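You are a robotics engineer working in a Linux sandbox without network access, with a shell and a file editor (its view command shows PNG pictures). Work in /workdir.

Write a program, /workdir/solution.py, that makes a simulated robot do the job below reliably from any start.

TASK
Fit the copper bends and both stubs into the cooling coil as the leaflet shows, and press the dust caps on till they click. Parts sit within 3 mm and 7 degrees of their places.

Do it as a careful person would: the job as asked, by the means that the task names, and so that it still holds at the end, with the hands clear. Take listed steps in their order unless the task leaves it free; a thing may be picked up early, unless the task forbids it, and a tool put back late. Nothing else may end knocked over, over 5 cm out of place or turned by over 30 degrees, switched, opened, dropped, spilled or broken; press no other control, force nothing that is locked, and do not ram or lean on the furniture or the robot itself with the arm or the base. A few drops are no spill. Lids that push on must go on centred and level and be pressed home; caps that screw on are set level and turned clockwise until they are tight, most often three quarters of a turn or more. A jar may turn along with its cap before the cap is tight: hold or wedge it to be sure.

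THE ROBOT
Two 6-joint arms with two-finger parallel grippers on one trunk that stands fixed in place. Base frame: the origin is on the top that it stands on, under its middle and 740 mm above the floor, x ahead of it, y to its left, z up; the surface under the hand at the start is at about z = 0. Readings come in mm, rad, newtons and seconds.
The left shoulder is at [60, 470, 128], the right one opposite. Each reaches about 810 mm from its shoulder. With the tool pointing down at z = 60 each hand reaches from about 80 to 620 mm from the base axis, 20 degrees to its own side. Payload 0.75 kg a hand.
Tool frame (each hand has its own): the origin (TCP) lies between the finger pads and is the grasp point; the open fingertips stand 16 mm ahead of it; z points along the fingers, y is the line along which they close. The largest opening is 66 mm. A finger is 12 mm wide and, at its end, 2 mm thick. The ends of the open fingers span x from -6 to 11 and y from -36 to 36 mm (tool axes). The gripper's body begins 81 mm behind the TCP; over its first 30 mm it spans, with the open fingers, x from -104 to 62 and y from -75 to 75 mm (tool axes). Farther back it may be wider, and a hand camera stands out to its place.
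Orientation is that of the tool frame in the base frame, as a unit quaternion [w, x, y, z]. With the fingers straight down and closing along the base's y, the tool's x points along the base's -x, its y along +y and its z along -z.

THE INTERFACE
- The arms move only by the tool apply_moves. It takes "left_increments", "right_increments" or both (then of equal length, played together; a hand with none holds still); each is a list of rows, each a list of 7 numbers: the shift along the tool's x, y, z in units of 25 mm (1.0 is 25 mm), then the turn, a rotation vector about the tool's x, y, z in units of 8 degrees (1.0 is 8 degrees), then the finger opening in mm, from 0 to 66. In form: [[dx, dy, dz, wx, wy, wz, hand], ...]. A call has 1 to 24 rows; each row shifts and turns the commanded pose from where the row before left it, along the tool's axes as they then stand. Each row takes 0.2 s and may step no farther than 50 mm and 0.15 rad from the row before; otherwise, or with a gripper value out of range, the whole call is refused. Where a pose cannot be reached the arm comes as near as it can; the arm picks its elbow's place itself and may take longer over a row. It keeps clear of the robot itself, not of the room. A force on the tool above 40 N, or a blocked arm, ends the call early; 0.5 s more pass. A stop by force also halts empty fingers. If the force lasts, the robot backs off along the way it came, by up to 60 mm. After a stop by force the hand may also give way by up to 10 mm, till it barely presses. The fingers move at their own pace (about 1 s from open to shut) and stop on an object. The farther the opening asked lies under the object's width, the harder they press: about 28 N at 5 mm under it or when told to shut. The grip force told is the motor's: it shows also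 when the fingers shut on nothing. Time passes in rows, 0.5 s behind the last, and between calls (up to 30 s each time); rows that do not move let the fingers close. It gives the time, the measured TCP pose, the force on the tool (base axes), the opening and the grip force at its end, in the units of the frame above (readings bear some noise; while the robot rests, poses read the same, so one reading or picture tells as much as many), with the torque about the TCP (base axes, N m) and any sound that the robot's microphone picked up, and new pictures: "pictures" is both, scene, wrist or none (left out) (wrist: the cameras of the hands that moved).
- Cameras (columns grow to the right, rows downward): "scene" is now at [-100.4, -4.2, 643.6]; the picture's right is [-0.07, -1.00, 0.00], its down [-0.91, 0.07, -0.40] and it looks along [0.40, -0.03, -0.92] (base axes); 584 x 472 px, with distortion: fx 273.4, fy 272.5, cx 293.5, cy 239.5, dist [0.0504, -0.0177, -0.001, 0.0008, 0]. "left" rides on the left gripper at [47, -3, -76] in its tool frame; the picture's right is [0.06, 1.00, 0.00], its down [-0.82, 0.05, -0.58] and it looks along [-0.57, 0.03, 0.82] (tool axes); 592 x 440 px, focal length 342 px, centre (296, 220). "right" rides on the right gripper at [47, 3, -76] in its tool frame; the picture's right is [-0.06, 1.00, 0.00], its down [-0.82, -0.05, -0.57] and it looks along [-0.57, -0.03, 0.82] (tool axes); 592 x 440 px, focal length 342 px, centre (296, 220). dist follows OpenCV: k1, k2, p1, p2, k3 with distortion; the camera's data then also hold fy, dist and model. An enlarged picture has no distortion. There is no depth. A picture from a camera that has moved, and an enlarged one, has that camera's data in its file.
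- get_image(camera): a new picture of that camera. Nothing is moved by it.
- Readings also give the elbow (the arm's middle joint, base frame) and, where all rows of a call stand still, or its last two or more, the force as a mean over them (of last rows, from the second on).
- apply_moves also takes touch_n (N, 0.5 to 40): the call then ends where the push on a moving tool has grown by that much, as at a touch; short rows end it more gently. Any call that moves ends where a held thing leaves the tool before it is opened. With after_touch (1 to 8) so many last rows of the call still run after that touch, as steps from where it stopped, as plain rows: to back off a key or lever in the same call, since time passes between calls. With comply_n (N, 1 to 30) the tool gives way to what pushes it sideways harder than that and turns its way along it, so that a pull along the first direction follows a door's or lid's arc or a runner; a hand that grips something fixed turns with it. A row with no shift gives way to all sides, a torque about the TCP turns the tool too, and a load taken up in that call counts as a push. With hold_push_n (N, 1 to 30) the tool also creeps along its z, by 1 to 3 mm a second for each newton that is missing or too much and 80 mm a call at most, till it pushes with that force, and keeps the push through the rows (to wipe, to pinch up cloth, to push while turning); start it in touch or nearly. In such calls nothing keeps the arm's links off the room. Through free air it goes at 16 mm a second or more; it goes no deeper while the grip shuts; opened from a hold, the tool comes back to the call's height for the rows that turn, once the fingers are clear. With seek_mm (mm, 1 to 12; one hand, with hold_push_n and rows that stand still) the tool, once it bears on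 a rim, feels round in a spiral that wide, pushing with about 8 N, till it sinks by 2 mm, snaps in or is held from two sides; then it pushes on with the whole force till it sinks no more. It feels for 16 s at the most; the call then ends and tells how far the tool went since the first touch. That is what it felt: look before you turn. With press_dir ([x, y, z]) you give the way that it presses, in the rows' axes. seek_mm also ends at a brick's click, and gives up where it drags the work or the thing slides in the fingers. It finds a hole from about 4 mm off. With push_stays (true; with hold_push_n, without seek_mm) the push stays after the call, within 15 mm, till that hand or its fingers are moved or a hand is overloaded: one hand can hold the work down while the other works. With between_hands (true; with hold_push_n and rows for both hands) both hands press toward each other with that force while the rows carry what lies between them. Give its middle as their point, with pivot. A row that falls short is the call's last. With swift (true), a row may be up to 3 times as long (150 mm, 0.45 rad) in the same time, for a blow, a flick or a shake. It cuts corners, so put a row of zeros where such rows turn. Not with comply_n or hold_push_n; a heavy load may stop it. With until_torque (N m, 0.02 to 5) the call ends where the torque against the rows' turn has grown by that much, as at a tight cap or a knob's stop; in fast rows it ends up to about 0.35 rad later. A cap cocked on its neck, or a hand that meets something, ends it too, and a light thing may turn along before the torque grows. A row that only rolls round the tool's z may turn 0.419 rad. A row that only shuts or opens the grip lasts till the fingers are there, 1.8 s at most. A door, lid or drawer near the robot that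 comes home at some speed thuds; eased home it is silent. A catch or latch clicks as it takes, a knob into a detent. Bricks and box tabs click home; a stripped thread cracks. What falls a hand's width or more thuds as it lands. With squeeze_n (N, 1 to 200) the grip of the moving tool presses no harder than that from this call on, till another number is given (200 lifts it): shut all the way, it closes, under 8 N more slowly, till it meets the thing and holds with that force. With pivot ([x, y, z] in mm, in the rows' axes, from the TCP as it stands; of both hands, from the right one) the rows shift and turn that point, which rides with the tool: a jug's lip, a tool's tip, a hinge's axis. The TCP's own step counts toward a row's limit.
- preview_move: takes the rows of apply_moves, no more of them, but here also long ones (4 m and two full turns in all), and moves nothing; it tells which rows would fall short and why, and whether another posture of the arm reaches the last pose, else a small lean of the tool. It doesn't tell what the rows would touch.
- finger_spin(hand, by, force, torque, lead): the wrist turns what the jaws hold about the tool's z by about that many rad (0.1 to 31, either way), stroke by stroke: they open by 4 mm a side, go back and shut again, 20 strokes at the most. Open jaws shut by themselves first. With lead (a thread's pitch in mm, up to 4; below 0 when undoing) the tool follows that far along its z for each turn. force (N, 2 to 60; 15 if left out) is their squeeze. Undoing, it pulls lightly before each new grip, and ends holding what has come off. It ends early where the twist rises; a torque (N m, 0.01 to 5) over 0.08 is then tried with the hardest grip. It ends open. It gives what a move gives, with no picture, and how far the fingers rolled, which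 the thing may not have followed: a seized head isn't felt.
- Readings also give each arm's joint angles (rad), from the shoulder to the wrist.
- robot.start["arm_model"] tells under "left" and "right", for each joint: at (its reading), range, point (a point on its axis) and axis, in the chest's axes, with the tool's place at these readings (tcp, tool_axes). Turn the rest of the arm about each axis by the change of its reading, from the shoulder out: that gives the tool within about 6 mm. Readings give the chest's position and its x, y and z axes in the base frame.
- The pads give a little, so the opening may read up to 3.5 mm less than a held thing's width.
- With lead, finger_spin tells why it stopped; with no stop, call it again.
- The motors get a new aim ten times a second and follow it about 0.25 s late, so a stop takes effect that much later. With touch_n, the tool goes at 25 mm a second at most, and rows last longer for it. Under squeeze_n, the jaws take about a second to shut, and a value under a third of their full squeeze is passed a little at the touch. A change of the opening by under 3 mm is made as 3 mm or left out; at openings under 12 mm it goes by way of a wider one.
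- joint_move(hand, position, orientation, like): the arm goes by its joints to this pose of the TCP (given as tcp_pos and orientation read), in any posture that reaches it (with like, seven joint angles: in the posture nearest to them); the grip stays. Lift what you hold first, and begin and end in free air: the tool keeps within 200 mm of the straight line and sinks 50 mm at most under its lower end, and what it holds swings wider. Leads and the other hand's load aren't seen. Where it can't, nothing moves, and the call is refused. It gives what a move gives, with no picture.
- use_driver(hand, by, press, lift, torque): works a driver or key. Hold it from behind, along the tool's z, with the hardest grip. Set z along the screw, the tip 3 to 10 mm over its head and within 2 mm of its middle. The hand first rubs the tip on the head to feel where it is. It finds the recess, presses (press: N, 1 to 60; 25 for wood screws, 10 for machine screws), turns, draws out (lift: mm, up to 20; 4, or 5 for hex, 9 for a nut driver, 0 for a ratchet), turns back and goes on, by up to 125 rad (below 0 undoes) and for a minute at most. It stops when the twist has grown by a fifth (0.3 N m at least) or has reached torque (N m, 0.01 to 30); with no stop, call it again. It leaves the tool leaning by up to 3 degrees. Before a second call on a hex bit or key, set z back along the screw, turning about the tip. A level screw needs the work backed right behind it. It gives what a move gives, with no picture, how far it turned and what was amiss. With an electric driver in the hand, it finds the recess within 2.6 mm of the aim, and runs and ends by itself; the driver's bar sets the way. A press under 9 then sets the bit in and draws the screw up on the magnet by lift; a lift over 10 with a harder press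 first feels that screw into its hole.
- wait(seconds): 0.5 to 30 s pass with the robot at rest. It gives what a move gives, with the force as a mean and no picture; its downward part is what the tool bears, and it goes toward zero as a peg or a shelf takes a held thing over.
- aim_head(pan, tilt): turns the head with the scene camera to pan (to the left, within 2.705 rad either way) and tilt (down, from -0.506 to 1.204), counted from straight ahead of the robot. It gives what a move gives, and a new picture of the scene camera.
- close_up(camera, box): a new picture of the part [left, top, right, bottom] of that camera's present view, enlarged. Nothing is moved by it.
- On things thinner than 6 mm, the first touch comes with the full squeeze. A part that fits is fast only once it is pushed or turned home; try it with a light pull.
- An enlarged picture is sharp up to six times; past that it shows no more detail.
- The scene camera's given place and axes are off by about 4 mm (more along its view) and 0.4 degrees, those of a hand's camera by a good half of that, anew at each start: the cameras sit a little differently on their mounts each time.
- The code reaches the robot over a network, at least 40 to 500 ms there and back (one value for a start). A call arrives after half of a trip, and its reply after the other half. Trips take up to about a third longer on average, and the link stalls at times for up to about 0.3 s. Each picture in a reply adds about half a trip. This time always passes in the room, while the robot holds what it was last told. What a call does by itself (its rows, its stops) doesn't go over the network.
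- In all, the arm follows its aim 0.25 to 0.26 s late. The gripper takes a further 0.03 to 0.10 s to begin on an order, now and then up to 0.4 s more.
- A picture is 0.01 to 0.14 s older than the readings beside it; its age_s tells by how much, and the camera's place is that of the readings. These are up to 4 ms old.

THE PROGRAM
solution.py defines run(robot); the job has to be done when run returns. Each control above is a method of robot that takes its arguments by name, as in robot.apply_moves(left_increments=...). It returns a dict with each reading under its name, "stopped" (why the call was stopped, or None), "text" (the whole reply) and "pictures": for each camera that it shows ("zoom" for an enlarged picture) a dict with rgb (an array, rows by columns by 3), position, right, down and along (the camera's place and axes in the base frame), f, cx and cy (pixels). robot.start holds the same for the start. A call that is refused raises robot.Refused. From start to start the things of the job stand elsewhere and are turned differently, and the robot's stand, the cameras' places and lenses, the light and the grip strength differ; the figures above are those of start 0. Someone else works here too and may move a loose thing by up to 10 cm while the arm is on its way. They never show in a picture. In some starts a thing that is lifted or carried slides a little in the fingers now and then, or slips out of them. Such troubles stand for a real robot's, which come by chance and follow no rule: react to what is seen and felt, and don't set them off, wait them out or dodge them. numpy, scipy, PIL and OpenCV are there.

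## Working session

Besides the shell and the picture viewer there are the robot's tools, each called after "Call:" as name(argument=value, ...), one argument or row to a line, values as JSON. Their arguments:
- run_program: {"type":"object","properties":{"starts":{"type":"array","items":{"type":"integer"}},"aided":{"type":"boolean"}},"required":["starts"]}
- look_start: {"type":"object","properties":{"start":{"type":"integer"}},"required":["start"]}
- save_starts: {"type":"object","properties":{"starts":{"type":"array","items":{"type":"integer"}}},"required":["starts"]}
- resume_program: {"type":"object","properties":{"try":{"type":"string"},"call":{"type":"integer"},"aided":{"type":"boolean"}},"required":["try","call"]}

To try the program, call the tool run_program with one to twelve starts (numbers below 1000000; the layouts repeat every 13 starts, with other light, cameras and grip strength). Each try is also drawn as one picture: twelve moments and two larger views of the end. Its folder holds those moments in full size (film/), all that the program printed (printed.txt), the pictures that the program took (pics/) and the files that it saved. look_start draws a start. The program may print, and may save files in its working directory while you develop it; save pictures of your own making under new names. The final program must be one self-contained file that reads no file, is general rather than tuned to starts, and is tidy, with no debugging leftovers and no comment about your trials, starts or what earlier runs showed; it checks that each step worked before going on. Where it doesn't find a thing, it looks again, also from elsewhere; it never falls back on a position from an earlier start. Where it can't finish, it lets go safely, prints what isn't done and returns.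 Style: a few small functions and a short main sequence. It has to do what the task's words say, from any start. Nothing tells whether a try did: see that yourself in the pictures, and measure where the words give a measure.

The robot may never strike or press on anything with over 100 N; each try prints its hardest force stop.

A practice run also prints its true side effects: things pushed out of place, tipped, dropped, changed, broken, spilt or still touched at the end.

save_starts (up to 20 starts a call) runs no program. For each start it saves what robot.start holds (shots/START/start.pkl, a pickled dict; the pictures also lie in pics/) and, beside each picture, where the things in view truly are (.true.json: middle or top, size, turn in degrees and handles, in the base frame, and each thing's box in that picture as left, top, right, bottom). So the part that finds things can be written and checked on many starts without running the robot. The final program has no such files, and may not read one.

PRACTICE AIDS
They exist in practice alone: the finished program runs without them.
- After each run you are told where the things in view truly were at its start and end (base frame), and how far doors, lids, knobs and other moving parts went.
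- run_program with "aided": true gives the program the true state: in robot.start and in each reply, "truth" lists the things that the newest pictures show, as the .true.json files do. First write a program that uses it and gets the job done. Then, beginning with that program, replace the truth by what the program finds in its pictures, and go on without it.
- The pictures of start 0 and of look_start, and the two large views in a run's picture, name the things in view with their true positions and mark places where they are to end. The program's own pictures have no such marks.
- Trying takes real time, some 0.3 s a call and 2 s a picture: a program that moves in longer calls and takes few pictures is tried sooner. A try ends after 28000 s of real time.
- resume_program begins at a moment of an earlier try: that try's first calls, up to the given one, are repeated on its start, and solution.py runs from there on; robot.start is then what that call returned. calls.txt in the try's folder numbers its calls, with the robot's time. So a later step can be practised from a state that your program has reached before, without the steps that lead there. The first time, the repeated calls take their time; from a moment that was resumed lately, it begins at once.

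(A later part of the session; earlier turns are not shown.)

```bash
cd /workdir && cat src/a_geometry.py src/b_vision.py
```

```text
"""Fit the bends, the stubs and the dust caps to the cooling coil, in the leaflet's order.

Things are found by laying the outlines of their shapes on the edges in a picture. The head
camera surveys the bench; each arm learns its joint errors by looking at the coil; the hand
cameras then guide every grip and every insertion. Lengths are in mm, angles in rad, and
poses are 4 x 4 matrices in the base frame.
"""
from dataclasses import dataclass
from itertools import product

import cv2
import numpy as np
from numpy.linalg import inv, norm
from scipy.spatial.transform import Rotation


class Trouble(Exception):
    """A step did not work out."""


# ---------------------------------------------------------------- geometry

def frame(shift=(0, 0, 0), turn=(0, 0, 0)):
    pose = np.eye(4)
    pose[:3, :3] = cv2.Rodrigues(np.array(turn, float))[0]
    pose[:3, 3] = shift
    return pose


def spin(yaw):
    return frame(turn=(0, 0, yaw))


def raised(pose, height):
    return frame((0, 0, height)) @ pose


def twist(pose):
    """The shift and the rotation vector of a pose, as six numbers."""
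    return np.r_[pose[:3, 3], Rotation.from_matrix(pose[:3, :3]).as_rotvec()]


def moved(pose, points):
    """Points, or balls (x, y, z, radius), carried by a pose."""
    points = np.array(points, float)
    points[..., :3] = points[..., :3] @ pose[:3, :3].T + pose[:3, 3]
    return points


def grid(*axes):
    return np.array(list(product(*axes)), float)


def ring(radius, z, corners=24):
    angle = np.arange(corners) * 2 * np.pi / corners
    return np.c_[radius * np.cos(angle), radius * np.sin(angle), np.full(corners, z)]


def joined(rings):
    """A shape, that is a list of convex point sets, that runs through the rings."""
    return [np.vstack(pair) for pair in zip(rings, rings[1:])]


def turned(*profile):
    return joined([ring(radius, z) for radius, z in profile])


# ---------------------------------------------------------------- what things look like
# A look is a list of (shape, tint), the foremost first. A tint is a measure of colour that
# is higher inside the shape than around it.

def warm(rgb):
    return np.log((rgb[..., 0] + 12) / (rgb[..., 2] + 12))


def cool(rgb):
    return -warm(rgb)


def pale(rgb):
    return np.log(rgb.min(-1) + 12)


def dark(rgb):
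    return -np.log(rgb.sum(-1) + 30)


TUBE = 6.35
PLATE_TOP, SOCKET_FLOOR, SOCKET_TOP = 100, 111, 123
BLOCK_FLOOR, BLOCK_TOP = 8, 19
CAP_DEPTH = 15

# The coil's x runs along the rows, away from the marked end; its y points to the blue row.
RED_ROW = grid((np.arange(8) - 3.75) * 38, [-22], [0])
BLUE_ROW = RED_ROW + (19, 44, 0)
SOCKET = turned((TUBE, PLATE_TOP), (TUBE, 108), (7.4, 111), (7.4, 121), (8.4, SOCKET_TOP))
PLATE = joined([grid([x], (-46, 46), [PLATE_TOP]) for x in np.linspace(-170.8, 170.8, 9)])
COIL = [([piece + at for at in [*RED_ROW, *BLUE_ROW] for piece in SOCKET], warm),
        ([ring(16, PLATE_TOP) + RED_ROW[0]], warm),
        ([ring(16, PLATE_TOP) + BLUE_ROW[0]], cool),
        (PLATE, pale)]
BLOCK = [([grid((-42, 42), (-90, 90), (0, BLOCK_TOP))], warm)]
BLOCK_SLOTS = [frame((0, y, BLOCK_FLOOR)) for y in (-69, -23, 23, 69)]
LEAFLET = [(joined([grid([0], (-210, 210), [5]), grid([148], (-210, 210), [265])]), pale)]
COLLAR = [np.vstack([ring(7.2, 12.4), ring(7.6, 13.2), ring(7.2, 14)])]

FINGER_END = [np.vstack([grid((-1.3, 8.65), (0, 1.8), [15.4]), grid((-9, 10.5), [0], [-30.6]),
                         [(19.75, 14.55, -30.6), (-18, 22, -30.6)]])]
FINGER_HULL = [np.vstack([grid((-2.3, 9.7), (-0.5, 2.5), [16.5]), grid((-14, 14), [-1], [-58]),
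                          [(29, 16, -45), (29, 3, -53), (-24, 16, -46)]]),
               np.array([(34.5, 3, -53), (34.5, 21, -53), (27, 26, -61), (15, 26, -65), (15, 3, -65)])]


def fingers(shape, opening):
    return [(piece + (0, opening / 2, 0)) * (1, side, 1) for piece in shape for side in (1, -1)]


@dataclass(eq=False)
class Grip:
    tool: np.ndarray    # the tool's pose in the part's frame
    width: float
    cost: float


@dataclass(eq=False)
class Kind:
    """A sort of part. Its origin is the middle of its foot, and z points up when it is fitted."""
    name: str
    look: list
    height: float
    balls: np.ndarray   # its bulk
    grips: list
    rests: list         # the ways it can lie on a flat top, other than upright
    is_round: bool = True
    is_cap: bool = False

    @property
    def spins(self):
        """The turns about z after which it fits as before."""
        return [spin(yaw) for yaw in np.arange(0, 6.28, np.pi / 12 if self.is_round else np.pi)]


def grips(height, width, depths, yaw=0.0, cost=0.0):
    """Grips at a point of the part's axis. A slight lean gives the camera the best view."""
    return [Grip(frame((0, 0, height), (0, 0, yaw)) @ frame(turn=(np.pi, 0, 0))
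                 @ frame(turn=(0, np.radians(lean), 0)) @ frame((-3, 0, depth - 15.4)),
                 width, cost + abs(lean + 12) / 15 + (depths[0] - depth) / 2)
            for lean in (-12, 0, -25, 15, -40, 40, -55, 55) for depth in depths]


def lying(middle, height, slope=0.0):
    return frame((0, 0, height), (np.pi / 2 - slope, 0, 0)) @ frame((0, 0, -middle))


def bend(name, span):
    arch = [frame((0, 0, 26), (0, -a, 0)) @ frame((span / 2, 0, 0)) for a in np.linspace(0, np.pi, 15)]
    leg = turned((5.6, 0), (TUBE, 0.8), (TUBE, 11), (TUBE, 26)) + COLLAR
    shape = joined([moved(at, ring(TUBE, 0)) for at in arch])
    shape += [piece + (x, 0, 0) for x in (-span / 2, span / 2) for piece in leg]
    balls = np.vstack([grid((-span / 2, span / 2), [0], (6, 16), [7]), [(*at[:3, 3], 7) for at in arch[::2]]])
    holds = grips(26 + span / 2, 2 * TUBE, [12]) + grips(22, span + 2 * TUBE, [3], np.pi / 2, 5)
    return Kind(name, [(shape, warm)], 26 + span / 2 + TUBE, balls, holds, [lying(26, TUBE)], is_round=False)


def cap(name, radius, tint):
    shape = turned((radius + 0.4, 0), (radius + 0.4, 2.5), (radius, 3.5), (radius, 15.4), (radius - 1.6, 17))
    return Kind(name, [(shape, tint)], 17, grid([0], [0], [8.5], [radius + 1]), grips(9.5, 2 * radius, [6.5, 5]),
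                [lying(8.5, radius + 0.2), frame((0, 0, 17), (np.pi, 0, 0))], is_cap=True)


NARROW = bend("narrow bend", 38)
WIDE = bend("wide bend", norm(BLUE_ROW[7] - RED_ROW[7]))
INLET = Kind("inlet stub",
             [(turned((5.6, 0), (TUBE, 0.8), (TUBE, 11), (TUBE, 71.2), (5.6, 72)) + COLLAR
               + joined([ring(11, 29, 6), ring(11, 49, 6)]), warm)],
             72, np.vstack([grid([0], [0], (6, 16, 26, 56, 66), [7.5]), grid([0], [0], (34, 44), [12])]),
             grips(61, 2 * TUBE, [8, 5]), [lying(36, 9.5)])
OUTLET = Kind("outlet stub",
              [(turned((5.6, 0), (TUBE, 0.8), (TUBE, 11), (TUBE, 20), (9.52, 28.5), (9.52, 61.2), (8.7, 62))
                + COLLAR, warm)],
              62, np.vstack([grid([0], [0], (6, 16), [7.5]), grid([0], [0], (30, 42, 54), [11])]),
              grips(49, 19.05, [10, 5]), [lying(31, 9.52)])
RED_CAP = cap("red cap", 9.0, warm)
BLUE_CAP = cap("blue cap", 12.1, cool)
KIT = [NARROW] * 6 + [WIDE, INLET, OUTLET, RED_CAP, BLUE_CAP]


def sunk(look):
    """The look of a part whose feet are hidden in holes."""
    return [([piece for piece in shape if piece[:, 2].max() > 11.5], tint) for shape, tint in look]


# ---------------------------------------------------------------- fitting outlines to pictures

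class View:
    """A picture without distortion, the pose of its camera, and a mask of what to ignore."""

    def __init__(self, picture, pose=None):
        self.rgb = cv2.GaussianBlur(picture["rgb"].astype(np.float32), (0, 0), 0.8)
        self.f = picture["f"]
        self.centre = np.array([picture["cx"], picture["cy"]]) - 0.5
        self.size = np.array(self.rgb.shape[1::-1])
        self.hidden = np.zeros(self.rgb.shape[:2], np.uint8)
        if pose is None:
            axes = Rotation.from_matrix(np.c_[picture["right"], picture["down"], picture["along"]])
            pose = frame(picture["position"], axes.as_rotvec())
        self.pose = pose

    def project(self, points):
        local = (points - self.pose[:3, 3]) @ self.pose[:3, :3]
        return local[..., :2] / np.maximum(local[..., 2:], 5) * self.f + self.centre

    def point_at(self, pixel, z):
        ray = self.pose[:3, :3] @ np.r_[(pixel - self.centre) / self.f, 1]
        return self.pose[:3, 3] + ray * (z - self.pose[2, 3]) / ray[2]

    def scale(self, points):
        """Pixels per mm at these points."""
        return self.f / np.maximum((points - self.pose[:3, 3]) @ self.pose[:3, 2], 5)

    def mask(self, shape, pose):
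        mask = np.zeros_like(self.hidden)
        for piece in shape:
            corners = np.round(self.project(moved(pose, piece)) * 16).astype(np.int32)
            cv2.fillConvexPoly(mask, cv2.convexHull(corners), 255, shift=4)
        return mask

    def hide(self, shape, pose, margin=2):
        self.hidden |= grown(self.mask(shape, pose), margin)

    def box_round(self, points, margin, most_zoom):
        """The box for a close-up of these points."""
        pixels = np.clip(self.project(points), 0, self.size)
        low, high = pixels.min(0) - margin, pixels.max(0) + margin
        half = self.size * np.clip(((high - low) / self.size).max(), 1 / most_zoom, 1) / 2
        middle = np.clip((low + high) / 2, half, self.size - half)
        return np.round(np.r_[middle - half, middle + half]).astype(int).tolist()


def grown(mask, margin):
    return cv2.dilate(mask, np.ones((2 * margin + 1, 2 * margin + 1), np.uint8))


def sample(image, pixels):
    pixels = pixels.astype(np.float32)
    return cv2.remap(image, pixels[..., 0], pixels[..., 1], cv2.INTER_LINEAR, borderMode=cv2.BORDER_REPLICATE)


def outlines(view, look, pose, spacing):
    """For each layer in sight: points of its outline, their outward normals in the picture, its tint."""
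    covered = view.hidden.copy()
    covered[:3] = covered[-3:] = covered[:, :3] = covered[:, -3:] = 255
    for shape, tint in look:
        hulls = [moved(pose, piece) for piece in shape]
        hulls = [h[cv2.convexHull(view.project(h).astype(np.float32), returnPoints=False)[:, 0]] for h in hulls]
        heads, tails = np.vstack(hulls), np.vstack([np.roll(h, -1, 0) for h in hulls])
        sides = view.project(tails) - view.project(heads)
        lengths = norm(sides, axis=1) + 1e-9
        ends = np.cumsum(lengths)
        along = np.arange(0, ends[-1], max(spacing, ends[-1] / 30000))
        side = np.searchsorted(ends, along)
        points = tails[side] + (heads - tails)[side] * ((ends[side] - along) / lengths[side])[:, None]
        normals = sides[side, ::-1] * (1, -1) / lengths[side, None]
        own = view.mask(shape, pose)
        free = sample(own | covered, (view.project(points) + 1.5 * normals)[None])[0] < 64
        covered |= grown(own, 2)
        if free.any():
            yield points[free], normals[free], tint


def edge_offsets(view, points, normals, tint, reach):
    """How far outside each outline point the picture's edge lies, in pixels; NaN for no edge."""
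    steps = np.arange(-reach - 2.0, reach + 3)
    colours = sample(view.rgb, view.project(points)[:, None] + normals[:, None] * steps[:, None])
    slope = norm(colours[:, 2:] - colours[:, :-2], axis=2)
    before, here, after = slope[:, :-2], slope[:, 1:-1], slope[:, 2:]
    fall = tint(colours[:, :-4]) - tint(colours[:, 4:])
    is_edge = (here >= before) & (here > after) & (here > 5) & (fall > 0.08)
    merit = is_edge * np.minimum(fall, 0.5) * np.exp(-0.85 * (steps[2:-2] / reach) ** 2)
    offsets = steps[2:-2] + (before - after) / np.minimum(before - 2 * here + after, -1e-6) / 2
    best = np.arange(len(points)), merit.argmax(1)
    return np.where(merit[best] > 0, offsets[best], np.nan)


def fit(view, look, pose, slack, pivot=None, reaches=(12, 8, 5, 3)):
    """Refine a pose. slack gives its six uncertainties about the pivot (the pose itself by default).

    Returns the pose and its support: the share of the outline that lies on edges.
    """
    pivot = pose if pivot is None else pivot
    prior = np.r_[slack, 0.5] ** -2.0   # the seventh unknown is how much blur swells the outline
    state = np.zeros(7)

    def change(x):
        return pivot @ frame(x[:3], x[3:6]) @ inv(pivot)

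    for reach in reaches:
        layers = list(outlines(view, look, change(state) @ pose, 3))
        if sum(len(layer[0]) for layer in layers) < 10:
            return pose, 0.0
        points, normals = (np.vstack([layer[i] for layer in layers]) for i in (0, 1))
        offsets = np.concatenate([edge_offsets(view, *layer, reach) for layer in layers])
        offsets = np.nan_to_num(offsets, nan=1e3) - state[6]
        unmoved, pixels = moved(inv(change(state)), points), view.project(points)
        rates = [((view.project(moved(change(state + d), unmoved)) - pixels) * normals).sum(1) * 1e4
                 for d in np.eye(7)[:6] * 1e-4]
        rates, step = np.stack(rates + [np.ones(len(points))], 1), np.zeros(7)
        for spread in np.geomspace(reach, max(0.8, reach / 5), 5):
            weights = (1 + ((offsets - rates @ step) / spread) ** 2) ** -2 * min(1, 100 / len(points)) / spread ** 2
            step = np.linalg.solve(rates.T @ (rates * weights[:, None]) + np.diag(prior),
                                   rates.T @ (weights * offsets) - prior * state)
        state += step
    on_edge = abs(offsets - rates @ step) < np.maximum(1.3, 0.3 * view.scale(points))
    return change(state) @ pose, on_edge.mean()


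def slide(view, look, pose, span):
    """Shift a pose level, by up to span pixels, to where its outline shows most. Returns it and a score."""
    stride = max(1.0, span / 20)
    shifts = grid(*[np.arange(-span, span + 1, stride)] * 2)
    score, seen = np.zeros(len(shifts)), []
    for points, normals, tint in outlines(view, look, pose, 5):
        pixels, out = view.project(points)[:, None] + shifts, (1 + stride) * normals[:, None]
        score += np.clip(tint(sample(view.rgb, pixels - out)) - tint(sample(view.rgb, pixels + out)), -0.2, 0.5).sum(0)
        seen.extend(points)
    if not seen:
        return pose, 0.0
    middle = np.mean(seen, 0)
    found = view.point_at(view.project(middle) + shifts[score.argmax()], middle[2])
    return frame(found - middle) @ pose, score.max() / (len(seen) + 5)


def best(findings):
    """The best of some (..., score) tuples."""
    return max(findings, key=lambda finding: finding[-1], default=(None, 0.0))


def seek(view, look, guesses, span, slack, keep=3):
    """The best supported pose near any of the guesses."""
    slid = sorted((slide(view, look, guess, span) for guess in guesses), key=lambda finding: -finding[1])
    return best(fit(view, look, pose, slack, reaches=(8, 5, 3, 3)) for pose, _ in slid[:keep])


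ON_A_TOP = (10, 10, 0.5, 0.003, 0.003, 0.2)
```

```bash
cd /workdir && cat src/c_arm.py
```

```text
# ---------------------------------------------------------------- the arms

UPPER_ARM, FOREARM, HAND = np.array([59.55, 0, 300]), 300, 199.75
JOINT_RANGE = np.array([(-2.9, 2.9), (-1.7, 1.17), (0.55, 3.0), (-2.9, 2.9), (0.2, 2.14), (-2.95, 2.95)])
FRICTION = np.array([5.7, 9.8, 8.4, 2.5, 2.5, 6.2]) / 1000     # how far a moving joint trails its aim
STIFFNESS = np.array([43, 265, 227, 78, 37, 10.4]) * 1000      # N mm per rad
CAMERA_MOUNT = {"left": frame((47, -2.8, -75.6), np.radians((-28.05, -26.47, 83.68))),
                "right": frame((47, 2.8, -75.6), np.radians((-26.85, -28.55, 90.26)))}
# An arm's errors: 6 joint offsets, 3 sags, the base's 6 and the camera mount's 6.
ERROR_SIZES = np.r_[0.015, 0.015, 0.015, 0.04, 0.04, 0.05, [0.01] * 3,
                    6, 6, 1, 0.001, 0.001, 0.01, 0.5, 0.1, 0.7, [0.004] * 3]
HAND_BALLS = np.vstack([grid((-14, 14), (-58, -29, 0, 29, 58), [-98], [24]),
                        grid((-85, -55), (-14, 14), (-100, -125), [26]),
                        grid([48], [0], (-86, -100), [20]),
                        grid([0], [0], (-135, -170, -205), [45])])
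FINGER_BALLS = np.array([(2.5 + x * (5 + 0.3 * back - r), r, 15.4 - back, r + 0.06 * back)
                         for back, r in ((1, 1), (5, 1.8), (10, 2.8), (17, 4), (27, 6), (40, 9), (58, 13), (80, 16))
                         for x in (-1, 0, 1.3)])


class Arm:
    """One arm. Joint vectors are as the motors read them; poses are where the tool truly is."""

    def __init__(self, robot, name):
        self.robot, self.name = robot, name
        self.side = 1 if name == "left" else -1
        self.shoulder = np.array([60, 470 * self.side, 128])
        self.mount = CAMERA_MOUNT[name]
        self.errors = np.zeros(len(ERROR_SIZES))
        self.lens = View(robot.start["pictures"][name])
        self.read(robot.start)
        self.aim = self.joints.copy()
        self.asked_opening = 66
        self.part = self.in_hand = None     # what it holds, and the pose of that in the tool's frame

    # -- kinematics

    def chain(self, angles):
        """For a flawless arm: the tool's pose, the joints' places, and the Jacobian of the TCP."""
        links = (self.shoulder, (0, 0, 0), UPPER_ARM, (0, 0, FOREARM), (0, 0, 0), (0, 0, HAND))
        roll, pitch = np.array([0, 0, -self.side]), np.array([0, 1, 0])
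        pose, places, axes = np.eye(4), [], []
        for link, axis, angle in zip(links, (roll, pitch, pitch, roll, pitch, roll), angles):
            pose = pose @ frame(link, axis * angle)
            places.append(pose[:3, 3])
            axes.append(pose[:3, :3] @ axis)
        return pose, np.array(places), np.cross(axes, pose[:3, 3] - np.array(places)).T

    @staticmethod
    def joint_errors(joints, errors):
        upper, fore, hand = np.sin(np.cumsum(joints[[1, 2, 4]]) + (0.2, 0, 0))
        sag = errors[6:9] * (upper + fore, fore, hand)
        return errors[:6] + (0, sag[0], sag[1], 0, sag[2], 0)

    def tool_at(self, joints, errors=None):
        errors = self.errors if errors is None else errors
        return frame(errors[9:12], errors[12:15]) @ self.chain(joints + self.joint_errors(joints, errors))[0]

    def camera_at(self, joints, errors):
        return self.tool_at(joints, errors) @ frame(errors[15:18]) @ self.mount @ frame(turn=errors[18:])

    @property
    def tool(self):
        return self.tool_at(self.joints)

    def solve(self, tool):
        """The joints that bring the tool to a pose, or None where it is out of reach."""
        tool = inv(frame(self.errors[9:12], self.errors[12:15])) @ tool
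        wrist = tool[:3, 3] - HAND * tool[:3, 2] - self.shoulder
        upper, crook = norm(UPPER_ARM), np.arctan2(UPPER_ARM[0], UPPER_ARM[2])
        elbow = np.arccos(np.clip((wrist @ wrist - upper ** 2 - FOREARM ** 2) / (2 * upper * FOREARM), -1, 1))
        lift = np.arctan2(norm(wrist[:2]), wrist[2]) - np.arctan2(np.sin(elbow), upper / FOREARM + np.cos(elbow))
        heading = np.arctan2(wrist[1], wrist[0])
        rest = (spin(heading) @ frame(turn=(0, lift + elbow, 0)))[:3, :3].T @ tool[:3, :3]
        angles = np.array([-self.side * heading, lift - crook, elbow + crook,
                           -self.side * np.arctan2(rest[1, 2], rest[0, 2]), np.arccos(np.clip(rest[2, 2], -1, 1)),
                           -self.side * np.arctan2(rest[2, 1], -rest[2, 0])])
        joints = angles - self.joint_errors(angles - self.joint_errors(angles, self.errors), self.errors)
        return joints if np.all((JOINT_RANGE[:, 0] < joints) & (joints < JOINT_RANGE[:, 1])) else None

    def balls(self, joints, opening):
        """The bulk of the hand and the forearm."""
        pose, places, _ = self.chain(joints + self.joint_errors(joints, self.errors))
        finger = FINGER_BALLS + (0, opening / 2, 0, 0)
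        hand = moved(pose, np.vstack([finger, finger * (1, -1, 1, 1), HAND_BALLS]))
        forearm = np.c_[np.linspace(places[2], places[3], 7), np.full(7, 45)]
        return moved(frame(self.errors[9:12], self.errors[12:15]), np.vstack([hand, forearm]))

    # -- moving

    def read(self, reply):
        """Take in a reply. The TCP reads finer than the joints, so it trims them."""
        joints = np.delete(reply[self.name + "_joint angles"], 2)
        pose, _, rates = self.chain(joints)
        miss = reply[self.name + "_tcp_pos"] - pose[:3, 3]
        self.joints = joints + rates.T @ np.linalg.solve(rates @ rates.T + 1e4 * np.eye(3), miss)
        self.opening = reply[self.name + "_opening"]
        self.clicked = "click" in reply["text"]

    def play(self, aims):
        """Send joint aims, one a row."""
        for first in range(0, len(aims), 24):
            poses = [self.chain(aim)[0] for aim in [self.aim, *aims[first:first + 24]]]
            steps = [twist(inv(a) @ b) / np.repeat((25, np.radians(8)), 3) for a, b in zip(poses, poses[1:])]
            rows = [[*step.tolist(), float(self.asked_opening)] for step in steps]
            reply = self.robot.apply_moves(**{self.name + "_increments": rows})
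            self.read(reply)
            if reply["stopped"]:
                self.aim = self.joints.copy()
                raise Trouble(f"the {self.name} arm was stopped: {reply['stopped']}")
            self.aim = np.array(aims[first:first + 24][-1])

    def trim(self, heading):
        """After a move through free air, work out from the joints where the aim really lies."""
        self.aim += 0.6 * (abs(heading) >= 1) * (self.joints + FRICTION * heading - self.aim)
        self.aim = np.clip(self.aim, self.joints - FRICTION - 0.002, self.joints + FRICTION + 0.002)

    def follow(self, path):
        """Go through a list of joint vectors, easing off at both ends."""
        path = np.array([self.aim, *path])
        ends = np.cumsum(np.r_[0, (abs(np.diff(path, axis=0)) / (0.07, 0.07, 0.07, 0.1, 0.1, 0.14)).sum(1)])
        share = (1 - np.cos(np.linspace(0, np.pi, int(ends[-1] * 1.6) + 3)[1:])) / 2
        self.play([*np.transpose([np.interp(share * ends[-1], ends, column) for column in path.T]), path[-1]])
        self.trim(np.zeros(6))

    def glide(self, tool, stride=3.0, free=True):
        """Make a short straight move, leading each joint by its friction."""
        goal = self.solve(tool)
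        if goal is None:
            raise Trouble(f"out of the {self.name} arm's reach")
        heading = np.clip((goal - self.joints) / 0.0008, -1, 1)
        rows = max(norm(tool[:3, 3] - self.tool[:3, 3]) / stride, abs(goal - self.joints).max() / 0.04)
        aims = np.linspace(self.joints, goal, int(rows) + 2)[1:] + FRICTION * heading
        self.play([*aims, aims[-1]])
        if free:
            self.trim(heading)

    def settle(self, tool, point, within, tries=5):
        """Glide till a point of the tool's frame is where this pose puts it; the height counts half."""
        for _ in range(tries):
            miss = (moved(tool, point) - moved(self.tool, point)) * (1, 1, 0.5)
            if norm(miss) < within and norm(twist(inv(tool) @ self.tool)[3:]) < 0.01:
                return
            self.glide(tool)

    def pushing(self, force):
        """The aim with which the tool, where it is, pushes with this force."""
        torques = self.chain(self.joints)[2].T @ force
        return self.joints + torques / STIFFNESS + FRICTION * np.clip(torques / STIFFNESS / 0.003, -1, 1)

    def relax(self):
        self.play([self.joints] * 2)

    def set_opening(self, opening):
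        rows = int(abs(opening - self.opening) / 12) + 3
        self.asked_opening = min(opening, 66)
        self.play([self.aim] * rows)

    # -- seeing

    def view(self, points=None, margin=0):
        """A picture from the hand: all of it, or a close-up of these points."""
        self.lens.pose = self.camera_at(self.joints, self.errors)
        if points is None:
            return View(self.robot.get_image(camera=self.name)["pictures"][self.name], self.lens.pose)
        box = self.lens.box_round(points, margin, 3)
        return View(self.robot.close_up(camera=self.name, box=box)["pictures"]["zoom"], self.lens.pose)

    def hide_hand(self, view):
        view.hide(fingers(FINGER_HULL, self.opening), self.tool)
        if self.part:
            view.hide(self.part.kind.look[0][0], self.tool @ self.in_hand, 4)
        return view

    def find_mount(self):
        """Learn from the fingers in the picture where the camera sits on the hand."""
        view = self.view()
        view.pose = self.mount
        view.hidden[300:] = view.hidden[:, :30] = view.hidden[:, -30:] = 255
        view.hidden[205:, :130] = view.hidden[205:, -130:] = 255
        pose, support = fit(view, [(fingers(FINGER_END, self.opening), dark)], np.eye(4),
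                            (3, 3, 5, 2e-4, 2e-4, 0.002), view.pose, (25, 20, 12, 8, 5, 3))
        if support > 0.8:
            self.mount = inv(pose) @ self.mount
        return support > 0.8

    def learn_errors(self, sightings):
        """Fit the arm's errors to pairs of joints and true camera poses."""
        ahead = frame((0, 0, 150))

        def misses(scaled):
            poses = [inv(self.camera_at(joints, scaled * ERROR_SIZES) @ ahead) @ camera @ ahead
                     for joints, camera in sightings]
            return np.concatenate([twist(pose) / np.repeat((0.5, 0.004), 3) for pose in poses])

        scaled, unit = self.errors / ERROR_SIZES, np.eye(len(ERROR_SIZES))
        for _ in range(2):
            miss = misses(scaled)
            rates = np.stack([(misses(scaled + d * 1e-3) - miss) * 1e3 for d in unit], 1)
            weights = np.ones(len(miss))
            for _ in range(15):
                step = -np.linalg.solve(rates.T @ (rates * weights[:, None]) + unit, rates.T @ (weights * miss) + scaled)
                weights = np.repeat(1 / (1 + ((miss + rates @ step).reshape(-1, 6) ** 2).sum(1) / 20), 6)
            scaled = scaled + step
        self.errors = scaled * ERROR_SIZES
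        return np.count_nonzero(weights[::6] > 0.3)


def pointing_down(place, yaw, lean=0.0):
    """A tool pose with the camera's side towards yaw."""
    return frame(place, (0, 0, yaw)) @ frame(turn=(np.pi, 0, 0)) @ frame(turn=(0, lean, 0))
```

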